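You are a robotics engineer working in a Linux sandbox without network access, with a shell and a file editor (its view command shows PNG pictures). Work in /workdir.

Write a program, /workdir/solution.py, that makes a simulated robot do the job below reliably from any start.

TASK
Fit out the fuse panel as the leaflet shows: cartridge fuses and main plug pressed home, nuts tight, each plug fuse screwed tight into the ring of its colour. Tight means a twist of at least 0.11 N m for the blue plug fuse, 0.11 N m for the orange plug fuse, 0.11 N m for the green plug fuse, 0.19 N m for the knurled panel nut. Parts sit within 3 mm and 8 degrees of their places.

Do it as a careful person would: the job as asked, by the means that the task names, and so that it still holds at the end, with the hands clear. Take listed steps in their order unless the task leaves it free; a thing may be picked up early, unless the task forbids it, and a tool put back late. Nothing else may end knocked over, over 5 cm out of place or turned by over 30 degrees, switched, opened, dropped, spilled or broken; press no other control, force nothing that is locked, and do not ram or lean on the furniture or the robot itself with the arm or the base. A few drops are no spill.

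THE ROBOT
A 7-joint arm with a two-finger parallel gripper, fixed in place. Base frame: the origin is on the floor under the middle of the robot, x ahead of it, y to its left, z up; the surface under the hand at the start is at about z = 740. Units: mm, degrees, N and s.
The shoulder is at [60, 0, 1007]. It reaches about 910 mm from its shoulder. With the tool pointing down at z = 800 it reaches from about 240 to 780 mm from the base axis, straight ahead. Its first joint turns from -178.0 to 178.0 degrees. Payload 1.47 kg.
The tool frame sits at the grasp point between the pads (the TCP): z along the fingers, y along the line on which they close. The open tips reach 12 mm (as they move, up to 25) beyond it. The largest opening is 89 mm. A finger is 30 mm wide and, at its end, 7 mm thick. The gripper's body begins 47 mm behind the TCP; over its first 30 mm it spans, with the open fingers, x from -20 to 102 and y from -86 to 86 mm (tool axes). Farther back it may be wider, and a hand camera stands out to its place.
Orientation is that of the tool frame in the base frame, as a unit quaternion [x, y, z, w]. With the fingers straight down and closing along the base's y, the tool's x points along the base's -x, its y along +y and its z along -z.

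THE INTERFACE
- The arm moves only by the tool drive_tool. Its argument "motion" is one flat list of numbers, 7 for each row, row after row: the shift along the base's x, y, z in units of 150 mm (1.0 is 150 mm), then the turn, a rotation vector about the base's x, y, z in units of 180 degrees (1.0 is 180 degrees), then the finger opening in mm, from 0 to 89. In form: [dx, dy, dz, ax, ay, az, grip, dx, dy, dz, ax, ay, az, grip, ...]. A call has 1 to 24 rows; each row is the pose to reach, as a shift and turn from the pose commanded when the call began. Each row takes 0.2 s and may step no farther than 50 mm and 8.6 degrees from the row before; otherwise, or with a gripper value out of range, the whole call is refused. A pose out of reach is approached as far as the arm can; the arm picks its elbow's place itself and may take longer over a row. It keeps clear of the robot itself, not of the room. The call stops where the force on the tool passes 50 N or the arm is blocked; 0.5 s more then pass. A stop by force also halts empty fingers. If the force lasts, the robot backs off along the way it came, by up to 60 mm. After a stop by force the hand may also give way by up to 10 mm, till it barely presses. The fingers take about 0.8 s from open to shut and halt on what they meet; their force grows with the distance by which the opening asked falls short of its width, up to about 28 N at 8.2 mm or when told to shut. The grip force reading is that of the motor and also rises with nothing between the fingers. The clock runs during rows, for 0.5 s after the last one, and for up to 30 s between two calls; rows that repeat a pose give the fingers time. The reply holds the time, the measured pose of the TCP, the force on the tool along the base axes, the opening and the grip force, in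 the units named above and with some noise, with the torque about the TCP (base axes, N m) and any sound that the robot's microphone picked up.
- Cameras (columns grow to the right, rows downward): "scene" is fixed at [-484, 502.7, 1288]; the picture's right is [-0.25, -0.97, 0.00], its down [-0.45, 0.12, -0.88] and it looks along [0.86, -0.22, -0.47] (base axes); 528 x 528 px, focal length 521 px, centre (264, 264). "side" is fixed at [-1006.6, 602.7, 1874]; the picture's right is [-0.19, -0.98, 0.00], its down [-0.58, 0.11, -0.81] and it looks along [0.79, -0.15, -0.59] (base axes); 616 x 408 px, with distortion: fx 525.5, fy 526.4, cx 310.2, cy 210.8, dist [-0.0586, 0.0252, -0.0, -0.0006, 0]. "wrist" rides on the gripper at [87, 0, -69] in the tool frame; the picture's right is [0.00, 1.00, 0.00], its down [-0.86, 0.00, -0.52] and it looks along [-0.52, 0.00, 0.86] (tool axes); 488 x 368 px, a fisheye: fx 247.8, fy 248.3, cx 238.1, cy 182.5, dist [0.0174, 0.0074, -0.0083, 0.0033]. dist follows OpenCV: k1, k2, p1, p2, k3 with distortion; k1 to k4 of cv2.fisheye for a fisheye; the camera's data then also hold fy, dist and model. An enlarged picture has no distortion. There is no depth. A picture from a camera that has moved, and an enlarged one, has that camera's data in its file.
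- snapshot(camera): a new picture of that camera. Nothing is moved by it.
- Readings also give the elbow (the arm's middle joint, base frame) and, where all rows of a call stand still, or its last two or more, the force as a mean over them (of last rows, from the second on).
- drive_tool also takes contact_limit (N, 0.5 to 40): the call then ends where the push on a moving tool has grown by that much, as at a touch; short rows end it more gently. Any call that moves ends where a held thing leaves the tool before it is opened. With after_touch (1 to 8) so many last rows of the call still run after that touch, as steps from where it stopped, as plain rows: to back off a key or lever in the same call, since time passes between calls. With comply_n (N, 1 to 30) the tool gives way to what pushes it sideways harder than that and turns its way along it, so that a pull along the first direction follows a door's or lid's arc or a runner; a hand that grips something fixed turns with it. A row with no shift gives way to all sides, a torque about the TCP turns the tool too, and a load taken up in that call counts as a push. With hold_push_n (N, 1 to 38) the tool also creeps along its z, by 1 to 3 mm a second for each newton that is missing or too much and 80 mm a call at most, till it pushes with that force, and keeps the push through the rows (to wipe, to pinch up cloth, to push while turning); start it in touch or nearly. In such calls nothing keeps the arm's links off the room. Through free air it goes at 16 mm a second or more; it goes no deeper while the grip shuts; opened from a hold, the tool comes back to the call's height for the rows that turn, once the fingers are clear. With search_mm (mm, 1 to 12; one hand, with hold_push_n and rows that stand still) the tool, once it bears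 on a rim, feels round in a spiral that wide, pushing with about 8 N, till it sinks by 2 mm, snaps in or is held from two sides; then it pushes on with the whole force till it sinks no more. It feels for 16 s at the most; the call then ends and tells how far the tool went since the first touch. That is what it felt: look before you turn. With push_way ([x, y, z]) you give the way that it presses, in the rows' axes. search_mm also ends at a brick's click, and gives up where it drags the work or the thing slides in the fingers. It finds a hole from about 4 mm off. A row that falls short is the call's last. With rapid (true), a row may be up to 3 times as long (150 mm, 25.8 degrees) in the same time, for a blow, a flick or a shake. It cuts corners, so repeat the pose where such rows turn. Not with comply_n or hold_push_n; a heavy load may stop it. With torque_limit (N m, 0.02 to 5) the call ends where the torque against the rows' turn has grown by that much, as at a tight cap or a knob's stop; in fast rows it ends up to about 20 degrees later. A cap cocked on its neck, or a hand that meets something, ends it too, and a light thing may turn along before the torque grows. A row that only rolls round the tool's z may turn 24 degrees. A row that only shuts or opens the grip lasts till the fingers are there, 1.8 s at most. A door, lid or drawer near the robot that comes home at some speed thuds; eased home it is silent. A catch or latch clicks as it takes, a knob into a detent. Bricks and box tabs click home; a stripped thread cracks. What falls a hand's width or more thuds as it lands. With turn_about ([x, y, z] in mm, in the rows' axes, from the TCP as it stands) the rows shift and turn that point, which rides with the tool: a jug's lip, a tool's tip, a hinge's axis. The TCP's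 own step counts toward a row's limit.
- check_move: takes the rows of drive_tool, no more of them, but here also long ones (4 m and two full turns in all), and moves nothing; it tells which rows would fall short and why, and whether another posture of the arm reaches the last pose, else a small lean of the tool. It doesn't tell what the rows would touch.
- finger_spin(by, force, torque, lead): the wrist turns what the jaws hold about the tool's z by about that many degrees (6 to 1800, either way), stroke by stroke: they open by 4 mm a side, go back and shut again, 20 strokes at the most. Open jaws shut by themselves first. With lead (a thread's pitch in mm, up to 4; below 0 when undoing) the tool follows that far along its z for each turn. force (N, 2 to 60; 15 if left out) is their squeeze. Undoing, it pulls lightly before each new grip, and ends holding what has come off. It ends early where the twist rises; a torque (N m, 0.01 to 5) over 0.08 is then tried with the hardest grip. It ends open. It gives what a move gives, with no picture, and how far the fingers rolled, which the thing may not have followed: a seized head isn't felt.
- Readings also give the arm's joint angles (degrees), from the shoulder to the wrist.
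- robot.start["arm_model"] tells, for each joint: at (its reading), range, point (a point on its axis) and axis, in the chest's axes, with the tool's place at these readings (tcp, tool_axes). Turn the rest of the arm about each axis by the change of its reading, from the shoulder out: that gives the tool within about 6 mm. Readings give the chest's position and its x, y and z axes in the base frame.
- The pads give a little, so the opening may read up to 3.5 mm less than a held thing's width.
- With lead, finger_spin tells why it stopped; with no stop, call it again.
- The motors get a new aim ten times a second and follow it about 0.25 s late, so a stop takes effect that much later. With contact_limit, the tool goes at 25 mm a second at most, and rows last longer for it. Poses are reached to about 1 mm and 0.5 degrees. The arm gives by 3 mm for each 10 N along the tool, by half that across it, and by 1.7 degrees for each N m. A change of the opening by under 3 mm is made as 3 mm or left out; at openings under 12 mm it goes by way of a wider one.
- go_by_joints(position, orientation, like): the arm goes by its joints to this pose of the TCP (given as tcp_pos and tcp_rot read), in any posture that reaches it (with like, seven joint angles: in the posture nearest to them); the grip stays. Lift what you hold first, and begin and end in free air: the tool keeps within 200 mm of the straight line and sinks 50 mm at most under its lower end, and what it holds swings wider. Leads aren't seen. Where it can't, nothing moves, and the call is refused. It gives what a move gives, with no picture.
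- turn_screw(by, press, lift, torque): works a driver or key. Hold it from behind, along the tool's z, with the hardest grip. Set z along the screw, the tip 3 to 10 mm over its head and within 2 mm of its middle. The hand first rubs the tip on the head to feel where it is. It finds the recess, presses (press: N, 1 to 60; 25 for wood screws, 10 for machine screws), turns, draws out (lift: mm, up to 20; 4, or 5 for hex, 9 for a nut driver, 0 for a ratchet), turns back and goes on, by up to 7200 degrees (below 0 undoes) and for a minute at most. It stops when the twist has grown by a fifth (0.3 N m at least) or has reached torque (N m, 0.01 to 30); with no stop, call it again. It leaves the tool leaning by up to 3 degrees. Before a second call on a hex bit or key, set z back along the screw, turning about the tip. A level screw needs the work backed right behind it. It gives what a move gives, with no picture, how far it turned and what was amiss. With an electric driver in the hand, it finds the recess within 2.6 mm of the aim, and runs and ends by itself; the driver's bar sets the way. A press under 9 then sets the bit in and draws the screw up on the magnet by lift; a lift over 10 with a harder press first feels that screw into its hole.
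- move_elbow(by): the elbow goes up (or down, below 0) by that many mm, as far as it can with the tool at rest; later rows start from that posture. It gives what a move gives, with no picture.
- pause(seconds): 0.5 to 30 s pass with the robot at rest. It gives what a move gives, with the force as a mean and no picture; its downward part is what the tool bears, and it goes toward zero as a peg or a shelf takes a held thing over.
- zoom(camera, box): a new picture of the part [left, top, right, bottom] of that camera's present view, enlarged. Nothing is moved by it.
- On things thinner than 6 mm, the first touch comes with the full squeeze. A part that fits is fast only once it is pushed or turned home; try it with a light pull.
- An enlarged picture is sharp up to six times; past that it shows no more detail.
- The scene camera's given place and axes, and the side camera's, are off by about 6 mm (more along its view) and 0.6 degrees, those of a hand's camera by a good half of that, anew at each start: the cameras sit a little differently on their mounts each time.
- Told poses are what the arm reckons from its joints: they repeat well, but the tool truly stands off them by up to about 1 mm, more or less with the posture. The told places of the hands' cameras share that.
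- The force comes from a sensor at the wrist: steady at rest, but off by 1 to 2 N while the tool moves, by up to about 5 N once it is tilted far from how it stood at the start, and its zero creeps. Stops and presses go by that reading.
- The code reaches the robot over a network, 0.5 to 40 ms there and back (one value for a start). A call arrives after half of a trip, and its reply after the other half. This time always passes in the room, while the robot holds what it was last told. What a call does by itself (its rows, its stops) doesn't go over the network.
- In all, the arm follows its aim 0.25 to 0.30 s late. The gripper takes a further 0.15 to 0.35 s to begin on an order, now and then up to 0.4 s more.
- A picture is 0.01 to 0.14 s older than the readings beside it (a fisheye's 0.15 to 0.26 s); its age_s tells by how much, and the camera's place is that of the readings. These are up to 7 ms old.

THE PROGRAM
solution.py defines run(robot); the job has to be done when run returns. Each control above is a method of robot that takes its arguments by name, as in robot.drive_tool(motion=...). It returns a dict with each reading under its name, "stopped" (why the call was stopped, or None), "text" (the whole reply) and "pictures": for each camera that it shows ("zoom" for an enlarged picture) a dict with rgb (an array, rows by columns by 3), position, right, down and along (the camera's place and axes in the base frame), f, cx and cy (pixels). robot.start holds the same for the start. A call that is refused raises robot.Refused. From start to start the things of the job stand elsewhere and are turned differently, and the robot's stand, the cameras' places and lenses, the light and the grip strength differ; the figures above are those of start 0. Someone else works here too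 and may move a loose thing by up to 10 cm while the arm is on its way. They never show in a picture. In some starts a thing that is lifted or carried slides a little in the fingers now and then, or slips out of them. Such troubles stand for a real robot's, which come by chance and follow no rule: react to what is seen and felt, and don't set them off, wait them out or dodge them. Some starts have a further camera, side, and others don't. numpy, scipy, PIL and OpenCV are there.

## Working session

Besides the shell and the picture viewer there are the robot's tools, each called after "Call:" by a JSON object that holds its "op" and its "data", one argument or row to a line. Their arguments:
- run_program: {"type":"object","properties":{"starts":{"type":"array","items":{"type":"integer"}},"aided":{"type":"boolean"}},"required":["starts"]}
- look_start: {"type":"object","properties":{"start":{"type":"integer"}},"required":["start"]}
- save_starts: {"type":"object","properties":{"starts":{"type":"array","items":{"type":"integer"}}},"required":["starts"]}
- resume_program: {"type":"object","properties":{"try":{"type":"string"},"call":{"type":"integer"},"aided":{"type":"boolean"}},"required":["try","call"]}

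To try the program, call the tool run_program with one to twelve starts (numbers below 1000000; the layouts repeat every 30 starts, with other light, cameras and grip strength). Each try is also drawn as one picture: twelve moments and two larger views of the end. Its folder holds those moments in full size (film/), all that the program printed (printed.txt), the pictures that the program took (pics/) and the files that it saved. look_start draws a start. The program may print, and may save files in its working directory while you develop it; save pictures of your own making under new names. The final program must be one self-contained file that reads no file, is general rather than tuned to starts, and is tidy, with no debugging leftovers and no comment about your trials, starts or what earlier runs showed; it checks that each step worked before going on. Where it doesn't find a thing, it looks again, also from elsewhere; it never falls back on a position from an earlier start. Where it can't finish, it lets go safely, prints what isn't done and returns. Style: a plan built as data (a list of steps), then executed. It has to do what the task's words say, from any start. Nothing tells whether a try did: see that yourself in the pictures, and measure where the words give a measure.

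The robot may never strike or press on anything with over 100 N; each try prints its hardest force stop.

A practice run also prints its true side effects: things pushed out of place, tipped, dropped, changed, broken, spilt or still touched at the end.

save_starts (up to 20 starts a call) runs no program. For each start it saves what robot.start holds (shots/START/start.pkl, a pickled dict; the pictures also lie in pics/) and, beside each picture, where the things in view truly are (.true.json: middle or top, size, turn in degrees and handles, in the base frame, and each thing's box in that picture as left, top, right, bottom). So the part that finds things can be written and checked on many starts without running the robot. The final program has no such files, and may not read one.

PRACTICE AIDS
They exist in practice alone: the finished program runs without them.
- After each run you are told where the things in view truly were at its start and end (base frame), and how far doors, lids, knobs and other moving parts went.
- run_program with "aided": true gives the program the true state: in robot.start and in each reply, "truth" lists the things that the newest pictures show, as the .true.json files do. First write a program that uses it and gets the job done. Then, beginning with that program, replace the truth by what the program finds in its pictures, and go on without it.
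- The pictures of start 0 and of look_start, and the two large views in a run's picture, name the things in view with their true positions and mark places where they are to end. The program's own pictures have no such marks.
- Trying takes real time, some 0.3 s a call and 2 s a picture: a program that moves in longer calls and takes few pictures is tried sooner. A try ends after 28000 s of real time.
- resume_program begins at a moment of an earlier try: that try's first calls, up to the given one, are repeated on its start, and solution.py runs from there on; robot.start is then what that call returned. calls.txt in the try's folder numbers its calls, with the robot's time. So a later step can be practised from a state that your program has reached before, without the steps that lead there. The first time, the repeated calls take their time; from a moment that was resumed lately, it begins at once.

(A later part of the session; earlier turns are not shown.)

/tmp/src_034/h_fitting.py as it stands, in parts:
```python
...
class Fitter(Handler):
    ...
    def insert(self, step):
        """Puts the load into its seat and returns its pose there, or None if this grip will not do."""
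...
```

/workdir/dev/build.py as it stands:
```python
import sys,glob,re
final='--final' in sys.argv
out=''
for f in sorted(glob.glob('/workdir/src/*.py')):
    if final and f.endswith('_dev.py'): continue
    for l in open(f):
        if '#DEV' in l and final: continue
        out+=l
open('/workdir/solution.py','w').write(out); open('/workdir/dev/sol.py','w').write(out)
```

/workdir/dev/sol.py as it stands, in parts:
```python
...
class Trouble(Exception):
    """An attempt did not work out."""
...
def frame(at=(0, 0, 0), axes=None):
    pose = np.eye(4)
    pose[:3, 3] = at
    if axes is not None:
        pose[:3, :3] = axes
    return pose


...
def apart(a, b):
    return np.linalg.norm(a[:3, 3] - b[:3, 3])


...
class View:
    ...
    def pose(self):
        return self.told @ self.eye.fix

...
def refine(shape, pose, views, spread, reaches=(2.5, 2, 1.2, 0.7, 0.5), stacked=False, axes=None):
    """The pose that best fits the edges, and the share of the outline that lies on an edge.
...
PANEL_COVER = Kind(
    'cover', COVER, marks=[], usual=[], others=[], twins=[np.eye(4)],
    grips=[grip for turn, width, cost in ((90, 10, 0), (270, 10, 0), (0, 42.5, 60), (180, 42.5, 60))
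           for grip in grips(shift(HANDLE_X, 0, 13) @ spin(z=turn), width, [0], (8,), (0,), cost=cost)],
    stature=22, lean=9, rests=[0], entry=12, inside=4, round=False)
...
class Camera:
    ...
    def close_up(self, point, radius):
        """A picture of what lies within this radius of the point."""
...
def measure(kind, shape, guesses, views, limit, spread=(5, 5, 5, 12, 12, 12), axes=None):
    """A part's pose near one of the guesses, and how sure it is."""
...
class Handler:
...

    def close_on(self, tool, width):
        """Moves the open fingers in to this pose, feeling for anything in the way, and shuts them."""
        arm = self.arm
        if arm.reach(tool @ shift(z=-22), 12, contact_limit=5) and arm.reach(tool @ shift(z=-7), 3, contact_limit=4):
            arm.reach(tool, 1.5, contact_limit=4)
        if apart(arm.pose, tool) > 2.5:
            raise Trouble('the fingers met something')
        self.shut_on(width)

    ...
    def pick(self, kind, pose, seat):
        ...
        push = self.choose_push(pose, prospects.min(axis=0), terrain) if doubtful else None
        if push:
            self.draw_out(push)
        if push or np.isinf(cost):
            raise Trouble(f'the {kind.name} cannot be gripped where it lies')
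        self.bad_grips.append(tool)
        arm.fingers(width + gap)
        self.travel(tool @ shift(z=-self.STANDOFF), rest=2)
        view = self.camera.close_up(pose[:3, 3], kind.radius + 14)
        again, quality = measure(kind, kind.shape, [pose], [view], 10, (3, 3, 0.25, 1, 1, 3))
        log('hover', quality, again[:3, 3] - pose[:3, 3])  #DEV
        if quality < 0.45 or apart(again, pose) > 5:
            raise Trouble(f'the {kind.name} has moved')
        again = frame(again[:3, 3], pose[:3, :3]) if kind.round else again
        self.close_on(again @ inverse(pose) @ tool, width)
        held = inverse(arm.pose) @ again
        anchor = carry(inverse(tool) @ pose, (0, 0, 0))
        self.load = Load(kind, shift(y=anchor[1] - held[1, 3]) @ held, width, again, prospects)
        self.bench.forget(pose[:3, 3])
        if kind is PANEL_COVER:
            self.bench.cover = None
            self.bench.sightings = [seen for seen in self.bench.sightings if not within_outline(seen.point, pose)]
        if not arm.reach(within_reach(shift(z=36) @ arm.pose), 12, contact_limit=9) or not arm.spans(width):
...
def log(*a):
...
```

View /workdir/pics/t.png

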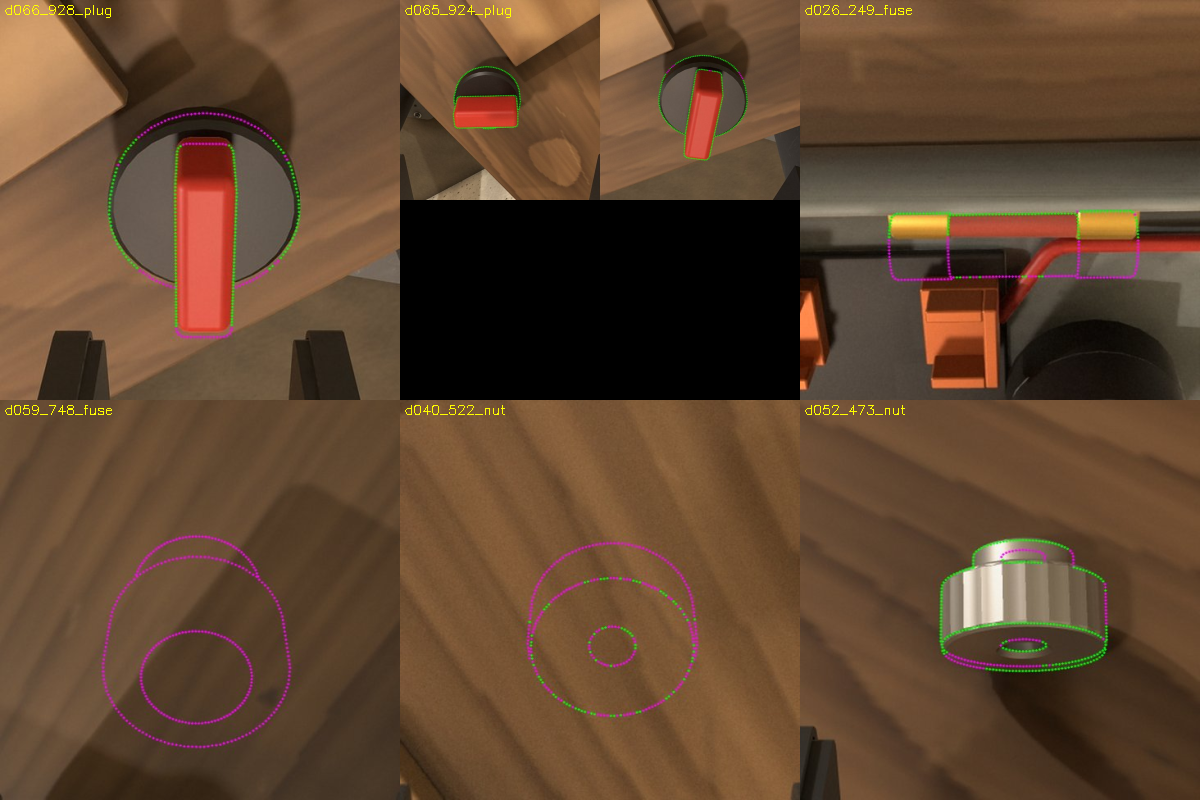

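```bash
cd /workdir; cat > /tmp/e.py <<'E'
import sys; sys.path.insert(0,'/workdir/dev'); from ed import sub
sub('g','''        view = self.camera.close_up(pose[:3, 3], kind.radius + 14)
        again, quality = measure(kind, kind.shape, [pose], [view], 10, (3, 3, 0.25, 1, 1, 3))
        log('hover', quality, again[:3, 3] - pose[:3, 3])  #DEV
        if quality < 0.45 or apart(again, pose) > 5:
            raise Trouble(f'the {kind.name} has moved')
        again = frame(again[:3, 3], pose[:3, :3]) if kind.round else again
''','''        again = self.confirm(kind, pose)
''','''    def close_on(self, tool, width):''','''    def confirm(self, kind, pose):
        """The part's pose as it shows just before the grip."""
        views = [self.camera.close_up(pose[:3, 3], kind.radius + 14)]
        again, quality = measure(kind, kind.shape, [pose], views, 10, (3, 3, 0.25, 1, 1, 3))
        log('hover', quality, again[:3, 3] - pose[:3, 3])  #DEV
        if quality < 0.45:  # some of it may be hidden from here; then the rest of its outline has to do
            spread, reaches = (1, 1, 0.25, 1, 1, 1), (1.2, 0.7, 0.5)
            again, quality = refine(kind.shape, pose, views, spread, reaches, kind is not PANEL_COVER)
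            log('outline', quality, again[:3, 3] - pose[:3, 3])  #DEV
        if quality < 0.35 or apart(again, pose) > 5:
            raise Trouble(f'the {kind.name} is no longer where it was')
        return frame(again[:3, 3], pose[:3, :3]) if kind.round else again

    def close_on(self, tool, width):''')
E
python3 /tmp/e.py; python3 dev/build.py; cat src/h_fitting.py
```

```text
# ---------------------------------------------------------------- fitting parts to the panel

@dataclass(frozen=True)
class Press:
    force: float


@dataclass(frozen=True)
class Screw:
    pitch: float
    torque: float
    lift: float  # how far the open fingers must rise to swing clear of the part's neighbours


@dataclass(frozen=True, eq=False)
class Step:
    title: str
    kind: Optional[Kind]  # None for the plug fuse of the ring's colour
    seat: np.ndarray  # the part's final pose in the panel's frame
    fasten: Union[Press, Screw, None] = None


class Fitter(Handler):
    """Carries out the steps of a plan."""

    ATTEMPTS = 12
    STROKE_END = 168.0  # the last joint's angle at the end of a stroke
    HOME = 2.5  # how far above its seat a fitted part may be measured

    def sight_panel(self, hidden):
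        """The panel's pose as seen past the load. A grazing view only tells whether it is still in its place."""
        bench, view = self.bench, self.camera.snapshot()
        view.cover.append(hidden)
        known, panel = bench.panel, bench.follow_panel([view])
        if panel is None:
            raise Trouble('the panel has moved')
        if angle(view.pose[:3, 2], -UP) > 58 and apart(panel, known) < 7:
            panel = bench.panel = known
        return panel

    def insert(self, step):
        """Puts the load into its seat and returns its pose there, or None if this grip will not do."""
        arm, bench, kind, load = self.arm, self.bench, step.kind, self.load
        for _ in range(3):
            seat = bench.panel @ step.seat
            tools, cost = self.seat_costs(kind, [inverse(load.held)], [load.width], seat, bench.terrain())
            if not np.isfinite(cost.min()):
                return None
            cost += 0.03 * np.abs(posture(tools)[1] - arm.stance[5])
            self.travel(within_reach(shift(z=kind.entry + 24) @ tools[cheapest(cost)]), rest=2)
            self.check_load()
            pose = arm.pose @ load.held
            panel = bench.panel if kind is PANEL_COVER else self.sight_panel(carry(pose, kind.points))
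            goal = kind.nearest(pose, panel @ step.seat) @ inverse(load.held)
            if np.linalg.norm(turn_between(tools[cheapest(cost)], goal)) < 5 and self.feel_in(step, goal):
                return arm.pose @ load.held
        raise Trouble(f'the {kind.name} did not go in')

    def thread_takes(self):
        """Starts the load on its thread and tries it with a light pull."""
        arm = self.arm
        self.turn(arm.pose @ self.load.held, 60, 12, torque_limit=0.1)
        before = arm.pose
        arm.reach(shift(z=3) @ before, 1.5)
        taken = (arm.pose - before)[2, 3] < 1.5 and arm.force[2] < -2.5
        log('  pulled', (arm.pose - before)[2, 3], arm.force)  #DEV
        arm.drive(line(arm.aim, before, 8))
        return taken

    def feel_in(self, step, goal):
        """Lowers the load at the goal. If it lands on the rim, tries round the lowest landing so far."""
        arm, kind = self.arm, step.kind
        grid = spin(z=bearing(goal[:3, 0])) @ np.diag([0.9, 1.0, 1, 1])
        untried = list(carry(grid, [(along, across, 0) for along in range(-6, 7) for across in range(-3, 4)]))
        lowest = np.array([0, 0, np.inf])
        for _ in range(9):
            untried.sort(key=lambda offset: np.hypot(*(offset - lowest)[:2]))
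            trial = shift(*untried.pop(0)) @ goal
            over = shift(z=kind.entry + 2.5) @ trial
            for stop in (within_reach(shift(z=6.5) @ over), shift(z=3) @ over, over):
                if not arm.reach(stop, 8):
                    raise Trouble(f'the {kind.name} did not get over its seat')
            unloaded = arm.force
            start = arm.pose  #DEV
            arm.reach(shift(z=-4) @ trial, 1.3, contact_limit=3.5)
            if not arm.holding:
                raise Trouble(f'the {kind.name} has slipped out')
            log('  felt', (trial - goal)[:2, 3], 'height', arm.pose[2, 3] - goal[2, 3], 'side', (start[:3, 3] - goal[:3, 3])[:2], (arm.pose[:3, 3] - goal[:3, 3])[:2], arm.force)  #DEV
            landing = ((arm.bear(kind.push, unloaded) if kind.push else arm.pose) - goal)[:3, 3]
            doubtful = (abs(landing[2] - kind.inside) < 1.5 and isinstance(step.fasten, Screw)
                        and posture(arm.pose)[2] < 7 and arm.joints[6] < 100)
            if self.thread_takes() if doubtful else landing[2] < kind.inside:
                return True
            if landing[2] < lowest[2] - 0.4:
                lowest = landing
            landed = arm.pose
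            arm.reach(shift(z=4) @ landed, 4)
            if (arm.force - unloaded)[2] < -4:  # it holds against the lift, so it has caught after all
                log('  caught', arm.force)  #DEV
                arm.drive(line(arm.aim, landed, 8))
                return True
        arm.reach(shift(z=14) @ arm.pose, 7)
        return False

    def bring(self, step, pose=None):
        """Fetches a part, takes a better hold of it if need be, and puts it into its seat."""
        for _ in range(4):
            pose = self.locate(step.kind) if pose is None else pose
            self.pick(step.kind, pose, self.bench.panel @ step.seat)
            pose = self.insert(step)
            if pose is not None:
                return pose
            self.set_down()
        raise Trouble(f'no grip takes the {step.kind.name} to its seat')

    def upright_tool(self, step, roll):
        """The plain grip, from straight above, on a seated part: the one nearest to this roll."""
        grip = min(step.kind.grips, key=lambda grip: grip.cost)
        tools = self.bench.panel @ step.seat @ np.array(step.kind.twins) @ grip.tool
        _, rolls, lean, _ = posture(tools)
        return tools[np.argmin(np.abs(rolls - roll) + 1000 * ((lean > 3) | (np.abs(rolls) > self.STROKE_END)))], grip.width

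    def press(self, step):
        """Presses a part home with the shut fingertips, which also tell how deep it sits."""
        arm = self.arm
        tool, _ = self.upright_tool(step, arm.stance[5])
        crown = carry(self.bench.panel @ step.seat, step.kind.points)[:, 2].max()
        tool[2, 3] = crown + tip_reach(0)
        self.travel(within_reach(shift(z=26) @ tool), rest=0)
        arm.fingers(0)
        arm.reach(shift(z=14) @ tool, 6, contact_limit=4)
        unloaded, snaps = arm.force, arm.snaps
        arm.reach(shift(z=-4) @ tool, 1.5, contact_limit=4)
        for force in (step.fasten.force, step.fasten.force + 10):
            height = arm.bear(force, unloaded)[2, 3] - tool[2, 3]
            log('  pressed', force, 'height', height, 'snaps', arm.snaps - snaps)  #DEV
            if arm.snaps > snaps:
                break
        self.withdraw()
        if not -3.5 < height < (3.5 if arm.snaps > snaps else 2.2):
            raise Trouble(f'the {step.kind.name} is not pressed home')

    def turn(self, axis, degrees, stride, pitch=0.0, **limits):
        """Turns the gripped part clockwise about the upright through `axis`; returns how far the hand went."""
        arm, before, joint = self.arm, self.arm.pose, self.arm.joints[6]
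        start = frame(before[:3, 3], arm.aim[:3, :3])
        if posture(start)[2] < 1.2:
            axis = frame(axis[:3, 3], (start @ DOWN)[:3, :3])
        else:
            stride = min(stride, 8)
        if apart(arm.aim, start) > 1.5:
            arm.drive([start])
        count = max(1, int(np.ceil(degrees / stride)))
        arm.drive([axis @ shift(z=-pitch * turn / 360) @ spin(z=-turn) @ inverse(axis) @ start
                   for turn in np.arange(1, count + 1) * degrees / count], **limits)
        rolled = arm.joints[6] - joint
        return rolled + wrap(-turn_between(before, arm.pose)[2] - rolled)

    def turn_back(self, point, width, lift):
        """Opens the fingers and brings them square over the point again, with the wrist turned back."""
        arm = self.arm
        arm.fingers(width + self.RELEASE)
        clear = frame(point + lift * UP, plumb(arm.pose)[:3, :3])
        rows = [clear @ spin(z=-15 * row) for row in range(2 * int((arm.joints[6] + self.STROKE_END + 2) // 30) + 1)]
        if arm.drive(line(arm.aim, clear, 11) + rows):
            arm.reach(shift(z=-lift) @ rows[-1], 3, contact_limit=4)
        if np.linalg.norm(arm.pose[:3, 3] - point) > 2.8:
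            raise Trouble('the fingers met something')

    def tighten(self, axis, torque, zero):
        """Turns on in small steps while the part resists. True once it has borne more than the torque."""
        twists = []
        while len(twists) < 6 or (len(twists) < 34 and max(twists) > 0.08):
            self.turn(axis, 3, 3)
            twists.append(self.arm.twist - zero)
            log('    twist', twists[-1], self.arm.joints[6], self.arm.force, self.arm.pose[2, 3])  #DEV
            if sum(twists[-3:]) / 3 > torque + 0.06 or twists[-1] > torque + 0.17:
                return True
        # Where the pads slip over the corners of the head before that, the peaks tell.
        return np.mean(sorted(twists)[-3:]) > torque + 0.03

    def screw(self, step, pose):
        """Turns a part down its thread, stroke by stroke, until it is tight."""
        arm, kind, thread = self.arm, step.kind, step.fasten
        axis = self.bench.panel @ step.seat
        tool, width = self.upright_tool(step, -self.STROKE_END)
        left = pose[2, 3] - axis[2, 3]
        if self.load and posture(arm.pose)[2] < 7 and apart(arm.pose, shift(z=left) @ tool) < 3:
            self.load = None
        else:
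            if self.load:
                self.let_go()
            arm.fingers(width + self.RELEASE)
            self.travel(within_reach(shift(z=left + 35) @ tool), rest=0)
            self.close_on(shift(z=left) @ tool, width)
        for _ in range(20):
            room, free = self.STROKE_END - arm.joints[6], (left - 1.5) / thread.pitch * 360
            degrees, stride = (min(room, free), 16) if free > 20 else (room, 7)
            went = self.turn(axis, degrees, stride, thread.pitch, torque_limit=0.1)
            left -= went * thread.pitch / 360
            log('  stroke', went, 'left', left, 'z', arm.pose[2, 3], 'off', (arm.pose - axis)[:2, 3], arm.force, 'twist', arm.twist, arm.width, arm.reply['grasp_force'], arm.reply['stopped'])  #DEV
            snug = bool(arm.reply['stopped']) or arm.twist > 0.14
            if left < -3.5 or not (snug or went > degrees - 20):
                break
            if snug or degrees > room - 30:
                self.turn_back(tool[:3, 3] + max(left, -1) * UP, width, thread.lift)
                zero = arm.mean_twist() if snug else 0
                self.shut_on(width)
                if snug and self.tighten(axis, thread.torque, zero):
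                    self.let_go()
                    return
        raise Trouble(f'the {kind.name} does not get tight')

    def inspect(self, step):
        """The pose of the part on or near the step's seat, or None. It is measured against the panel."""
        bench, kind = self.bench, step.kind
        seat = bench.panel @ step.seat
        if kind is PANEL_COVER:
            pose, views = self.examine_cover(seat)
            if pose is None or pose[2, 3] > seat[2, 3] + 5:
                return pose
            panel = bench.follow_panel(views, PANEL_CASE[:1] + moved(COVER_PLATE[:1], step.seat, True) + PANEL_TOPS)
        else:
            shown = [(look, points) for look, points in kind.shape
                     if seat[2, 3] < BENCH + RIM or carry(seat, points)[:, 2].max() > BENCH + COVER_TOP + 3]
            first = self.look_at(seat[:3, 3] + 8 * UP, kind.radius + 18)
            views = [first, self.look_at(seat[:3, 3] + 8 * UP, kind.radius + 18, first)]
            wide = self.camera.snapshot()
            wide.cover.append(carry(shift(z=3) @ seat, kind.points))
            panel = bench.follow_panel([wide])
            pose, quality = measure(kind, shown, [bench.panel @ step.seat], views, 9, (3, 3, 4, 6, 6, 6))
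            log('inspect', quality, report(self, kind, pose))  #DEV
            if quality < 0.3:
                return None
        return kind.tidy(pose if panel is None else bench.panel @ inverse(panel) @ pose)

    def sits(self, step, pose, highest):
        if pose is None:
            return False
        aside, above, askew = step.kind.miss(pose, self.bench.panel @ step.seat)
        log('  sits', aside, above, askew)  #DEV
        return aside < 2.5 and -3 < above < highest and askew < (2 if step.kind is PANEL_COVER else 7)

    def ring_colour(self, step):
        """The colour of the ring round a socket."""
        middle = self.bench.panel @ shift(*step.seat[:2, 3], COVER_TOP)
        ring = carry(middle, lathe((23.7, 0)))
        views = []
        for _ in range(2):
            views.append(self.look_at(middle[:3, 3], 45, *views))
            shares = {colour: sample(views[-1].look(colour), views[-1].project(ring)).mean() for colour in COLOURS}
            second, best = sorted(shares, key=shares.get)[-2:]
            log('ring', shares)  #DEV
            if shares[best] > shares[second] + 0.25:
                return best
        raise Trouble('the colour of the ring is not clear')

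    def attempt(self, step, again):
        bench, kind = self.bench, step.kind
        pose = self.inspect(step) if again else None
        if not self.sits(step, pose, kind.inside if step.fasten else self.HOME):
            pose = self.bring(step, pose)
        if isinstance(step.fasten, Screw):
            self.screw(step, pose)
        elif self.load:
            self.let_go()
        if isinstance(step.fasten, Press):
            self.press(step)
        bench.fitted[step.title] = (kind, step.seat)
        try:
            pose = self.inspect(step)
        finally:
            del bench.fitted[step.title]
        if not self.sits(step, pose, self.HOME):
            raise Trouble(f'the {kind.name} does not sit right')
        bench.forget(pose[:3, 3])
        bench.lost.clear()
        bench.fitted[step.title] = (kind, inverse(bench.panel) @ pose)
        if kind is PANEL_COVER:
            bench.cover = None

    def carry_out(self, step):
        """Does one step; after a mishap it frees the hand, looks round again and tries anew."""
        for number in range(self.ATTEMPTS):
            try:
                log('=====', step.title, number)  #DEV
                if number:
                    self.free_hand()
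                if self.bench is None:
                    self.begin()
                if number or not self.surveys:
                    self.survey()
                if step.kind is None:
                    step = replace(step, kind=PLUG_FUSES[self.ring_colour(step)])
                self.attempt(step, number > 0)
                return True
            except Trouble as trouble:
                print(f'{step.title}: {trouble}')
        return False

    def finish(self):
        """Lets go of anything held and takes the hand well clear of the work."""
        try:
            self.free_hand()
            if self.bench is not None:
                self.travel(self.hub())
        except Trouble as trouble:
            print(f'while clearing the hand: {trouble}')


# ---------------------------------------------------------------- the job

PLAN = [
    *[Step(f'cartridge fuse {number}', CARTRIDGE_FUSE, shift(*at, 23) @ spin(y=90), Press(force=15))
      for number, at in enumerate(CLIPS, 1)],
    Step('cover', PANEL_COVER, shift(z=RIM)),
    *[Step(f'nut {number}', PANEL_NUT, shift(*at, 44.3), Screw(pitch=1.0, torque=0.19, lift=0))
      for number, at in enumerate(STUDS, 1)],
    *[Step(f'plug fuse {number}', None, shift(*at, 35), Screw(pitch=3.6, torque=0.11, lift=19))
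      for number, at in enumerate(SOCKETS, 1)],
    Step('main plug', PLUG, shift(*MAIN_SOCKET, 45) @ spin(z=90), Press(force=22)),
]


def run(robot):
    fitter = Fitter(robot)
    remaining = list(PLAN)
    remaining = prepare(fitter, remaining)  #DEV
    while remaining and fitter.carry_out(remaining[0]):
        print(f'done: {remaining.pop(0).title}')
    fitter.finish()
    if remaining:
        print('not done: ' + ', '.join(step.title for step in remaining))
```

```bash
cd /workdir; cat src/e_motion.py
```

```text
# ---------------------------------------------------------------- the arm

SHOULDER = np.array([60.0, 0.0, 1007.0])
LONGEST_STRETCH, MOST_ROLL, MOST_LEAN = 648.0, 170.0, 52.0
GIVE = np.array([0.22, 0.22, 0.55])  # mm for each newton


def outward(points):
    return unit((points - SHOULDER) * (1, 1, 0))


def posture(tools):
    """How far the wrist is from the shoulder, the last joint's angle, and the tool's lean: in all and sideways."""
    at, x, z = tools[..., :3, 3], tools[..., :3, 0], tools[..., :3, 2]
    ahead = outward(at)
    across = unit(ahead - z * np.sum(ahead * z, axis=-1, keepdims=True))
    stretch = np.linalg.norm(at - 247 * z - 76 * across - SHOULDER, axis=-1)
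    roll = np.degrees(np.arctan2(np.sum(np.cross(across, x) * z, axis=-1), np.sum(across * x, axis=-1)))
    return stretch, roll, angle(z, -UP), np.abs(angle(z, np.cross(UP, ahead)) - 90)


def strain(tools):
    """How awkward these poses are for the arm; infinite if they are beyond it."""
    stretch, roll, lean, sideways = posture(tools)
    cost = (0.2 * lean + sideways * (0.15 + ramp(stretch, 560, 640)) + 15 * ramp(np.abs(roll), 140, MOST_ROLL)
            + 30 * ramp(stretch, 590, LONGEST_STRETCH) ** 2 + 30 * ramp(stretch, 330, 220))
    able = (stretch < LONGEST_STRETCH) & (stretch > 210) & (lean < MOST_LEAN) & (np.abs(roll) + sideways < MOST_ROLL)
    return np.where(able, cost, np.inf)


def within_reach(tool):
    """The pose, drawn in toward the robot if the arm would be fully stretched."""
    while posture(tool)[0] > LONGEST_STRETCH - 4 and np.hypot(*(tool[:3, 3] - SHOULDER)[:2]) > 300:
        tool = shift(*-outward(tool[:3, 3])) @ tool
    return tool


def plumb(tool):
    """The same pose with the fingers straight down."""
    return turned(tool, swing(tool[:3, 2], -UP))


def stance(tool):
    """A pose as its place, its lean (a rotation vector) and its roll from the way the arm points."""
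    lean = swing(-UP, tool[:3, 2])
    yaw = bearing(lean[:3, :3].T @ tool[:3, 0])
    return np.r_[tool[:3, 3], turn_between(np.eye(4), lean)[:2], wrap(bearing(outward(tool[:3, 3])) - yaw)]


def from_stance(values):
    at, lean, roll = values[:3], values[3:5], values[5]
    return shift(*at) @ spin(*lean) @ spin(z=bearing(outward(at)) - roll) @ DOWN


def glide(stances, stride=36.0):
    """Rows through these stances, with a short halt at each."""
    rows = []
    for start, end in zip(stances, stances[1:]):
        way = end - start
        swept = abs(wrap(bearing(outward(end[:3])) - bearing(outward(start[:3]))) - way[5])
        count = int(np.ceil(max(np.linalg.norm(way[:3]) / stride, np.hypot(swept, np.hypot(*way[3:5])) / 7.2)))
        if count:
            rows += [from_stance(start + way * min(1, row / count)) for row in range(1, count + 2)]
    return rows or [from_stance(stances[-1])]


def line(start, end, stride):
    """Rows straight from one pose to another."""
    way, turn = end[:3, 3] - start[:3, 3], turn_between(start, end)
    count = max(1, int(np.ceil(max(np.linalg.norm(way) / stride, np.linalg.norm(turn) / 7))))
    return [shift(*way * row / count) @ turned(start, spin(*turn * row / count)) for row in range(1, count + 1)]


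class Arm:
    """Drives the tool, and keeps the pose last asked for (aim) beside the one last read (pose)."""

    def __init__(self, robot):
        self.robot, self.opening, self.snaps = robot, min(89.0, robot.start['width']), 0
        self.note(robot.start)
        self.aim, self.fell_short = self.pose, False

    def note(self, reply):
        self.reply = reply
        self.pose = frame(reply['tcp_pos'], Rotation.from_quat(reply['tcp_rot']).as_matrix())
        self.force, self.twist = np.array(reply['contact_force']), reply['moment'][2]
        self.width, self.joints = reply['width'], reply['joint angles']
        self.snaps += 'snap' in reply['text'].partition('heard:')[2].partition('\n')[0]

    @property
    def holding(self):
        return self.opening == 0 and self.width > 4

    def spans(self, width):
        return self.holding and -3.5 < self.width - width < 2.5

    @property
    def stance(self):
        """The stance of the aim, with the roll on the side where the last joint is."""
        values = stance(self.aim)
        values[5] = self.joints[6] + wrap(values[5] - self.joints[6])
        return values

    def call(self, control, **arguments):
        try:
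            return getattr(self.robot, control)(**arguments)
        except self.robot.Refused as refusal:
            raise Trouble(f'{control} was refused: {refusal}') from refusal

    def drive(self, poses, **limits):
        """Runs through the poses, in as many calls as it takes. False if it was stopped on the way."""
        poses = list(poses)
        while poses:
            rows, swept, last = [], 0.0, self.aim
            while poses and len(rows) < 24 and swept < 155:
                swept += np.linalg.norm(turn_between(last, poses[0]))
                last = poses.pop(0)
                rows.append([*(last[:3, 3] - self.aim[:3, 3]) / 150, *turn_between(self.aim, last) / 180, self.opening])
            self.note(self.call('drive_tool', motion=[float(value) for row in rows for value in row], **limits))
            trace(self, rows, last, limits)  #DEV
            short = 'out of reach' in self.reply['text']
            self.fell_short |= short
            if short or self.reply['stopped']:
                self.aim = self.pose
                return False
            self.aim = last
        return True

    def rest(self, rows=2):
        self.drive([self.aim] * rows)

    def fingers(self, opening):
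        opening = float(np.clip(opening, 0, 89))
        if opening != self.opening:
            self.opening = opening
            self.rest(1)

    def reach(self, goal, stride=30.0, **limits):
        """Goes straight to a pose, making up for the little by which the arm now stands off its aim."""
        lag = np.clip(self.aim[:3, 3] - self.pose[:3, 3], -2, 2)
        aim = shift(*lag) @ turned(goal, spin(*np.clip(turn_between(self.pose, self.aim), -1, 1) * 0.5))
        return self.drive(line(self.aim, aim, stride), **limits)

    def bear(self, force, unloaded):
        """Pushes straight down, step by step, up to this force; then eases off where it is."""
        for _ in range(16):
            missing = (0, 0, force + 1) - (self.force - unloaded)
            if missing[2] < 1.5:
                break
            step = np.clip(-missing * GIVE, (-2, -2, -4.5), (2, 2, 0))
            if not self.drive(line(self.aim, shift(*step) @ self.aim, 3)):
                break
        reached = self.pose
        self.drive(line(self.aim, reached, 8))
        return reached

    def mean_twist(self, readings=6):
        twists = []
        for _ in range(readings):
            self.rest(1)
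            twists.append(self.twist)
        return np.mean(twists)

    @property
    def askew(self):
        """How far the first joint points past the wrist."""
        return abs(wrap(self.joints[0] - bearing(outward(carry(self.pose, (0, 0, -247))))))

    @property
    def tangled(self):
        """Whether the arm is far from its plain posture: the elbow has swung out or the wrist has turned over."""
        return self.fell_short or self.askew > 65 or (self.joints[5] < 0 and abs(self.joints[4]) > 80)

    def raise_elbow(self):
        if self.askew > 25:
            self.note(self.call('move_elbow', by=300))
            self.aim = self.pose if self.reply['stopped'] else self.aim
            trace(self, [], self.aim, 'elbow')  #DEV

    def unwind(self, goal):
        """Goes to a pose in the plain posture, the elbow over the line from shoulder to hand. For free air only."""
        like = [bearing(outward(goal[:3, 3])), 0, 0, 110, 0, 80, stance(goal)[5]]
        log('unwind', self.joints)  #DEV
        with suppress(Trouble):
            self.note(self.call('go_by_joints', position=goal[:3, 3].tolist(), like=[float(v) for v in like],
                                orientation=Rotation.from_matrix(goal[:3, :3]).as_quat().tolist()))
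            self.aim, self.fell_short = self.pose, False
            trace(self, [], self.aim, 'unwind')  #DEV


class Camera:
    """The camera on the hand."""

    def __init__(self, arm):
        self.arm = arm
        picture = arm.reply['pictures']['wrist']
        self.eye, self.calibrated = Eye(picture), False
        self.first = self.view(picture)
        self.mount = inverse(arm.pose) @ self.first.told

    def view(self, picture):
        hand = [carry(self.arm.pose, solid) for solid in finger_solids(self.arm.width) + [PALM]]
        return View(picture, self.eye, hand)

    def snapshot(self):
        return self.view(self.arm.call('snapshot', camera='wrist')['pictures']['wrist'])

    def close_up(self, point, radius):
        """A picture of what lies within this radius of the point."""
        local = carry(inverse(self.arm.pose @ self.mount), point)
        half = max(30.0, self.first.focal[0] * radius / np.linalg.norm(local))
        if half > 170:
            return self.snapshot()
        size = np.array(self.first.size[::-1])
        middle = np.clip(self.first.project(carry(self.first.told, local), told=True), half, size - half)
        box = [int(round(edge)) for edge in (*middle - half, *middle + half)]
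        return self.view(self.arm.call('zoom', camera='wrist', box=box)['pictures']['zoom'])

    def aimed_at(self, point, tool, distance):
        """The tool's pose, turned as given, in which the camera looks at the point from this far."""
        camera = tool[:3, :3] @ self.mount[:3]
        return frame(point - distance * camera[:, 2] - camera[:, 3], tool[:3, :3])


class Terrain:
    """A map of how high things stand, to tell how much room the hand has."""

    STEP, CORNER, SIZE = 1.5, np.array([-720.0, -480.0]), (660, 860)

    def __init__(self, ground, solids, loose=()):
        self.to_map = np.diag([1 / self.STEP, 1 / self.STEP, 1, 1]) @ shift(*-self.CORNER) @ inverse(ground)
        self.bare = firm = self.heights(solids)
        crowded = np.maximum(firm, self.heights(loose))
        self.tight, self.fair, self.wide, self.close, self.easy = (
            cv2.dilate(heights, cv2.getStructuringElement(cv2.MORPH_ELLIPSE, (size, size)))
            for heights, size in ((firm, 3), (firm, 5), (firm, 15), (crowded, 3), (crowded, 9)))

    def heights(self, solids):
        heights = np.zeros(self.SIZE, np.float32)
        for solid in sorted((carry(self.to_map, solid) for solid in solids), key=lambda solid: solid[:, 2].max()):
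            outline = cv2.convexHull(np.round(solid[:, :2] * 16).astype(np.int32))
            cv2.fillConvexPoly(heights, outline, float(solid[:, 2].max()), shift=4)
        return heights

    def above(self, heights, poses, points):
        """For each pose, how far the lowest of these points, carried by it, is above the map."""
        maps = (self.to_map @ np.reshape(poses, (-1, 4, 4))).astype(np.float32)
        x, y, z = np.moveaxis(maps[:, :3, :3] @ points.T.astype(np.float32) + maps[:, :3, 3:], 1, 0)
        rows, columns = (np.clip(v + 0.5, 0, size - 1).astype(int) for v, size in zip((y, x), self.SIZE))
        return (z - heights[rows, columns]).min(axis=1)

    def rest_point(self, point, kind):
        """About where the middle of a loose part is, if it lies at this place."""
        floor = point[2] - self.above(self.tight, shift(*point), np.zeros((1, 3)))[0]
        return np.r_[point[:2], min(floor, BENCH + COVER_TOP) + kind.stature / 2]

    def room(self, tools, opening, under_pads):
        pads, rest = hand_cloud(round(opening))
        return np.minimum(self.above(under_pads, tools, pads), self.above(self.wide, tools, rest) - 5)

    def crowding(self, tools, width, gap):
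        """The cost of holding something this wide at these poses, and of coming and going with the gap open."""
        if not len(tools):
            return np.zeros(0)
        firm = self.tight if gap > 5 else self.bare
        room = np.min([self.room(tools, width, firm),
                       *[self.room(tools @ shift(z=-back), width + gap, firm) for back in (0, 12, 30, 55)]], 0)
        hand = np.vstack(hand_cloud(round(width + gap)))
        brushes = [self.above(heights, tools, hand) < 0.8 for heights in (self.easy, self.close)]
        return np.where(room > 0.8, 12 * ramp(room, 3.5, 0.8) + np.dot((15, 45), brushes), np.inf)

    def grazing(self, tool, opening):
        """The cost of corners that the pads may catch on their way in, which only a closer check shows."""
        track = pad_track(round(opening))
        return sum(cost for heights, cost in ((self.fair, 30), (self.tight, 60), (self.bare, 250))
                   if self.above(heights, tool, track)[0] < 0.3)


BARE_FLOOR = Terrain(np.eye(4), [])
```

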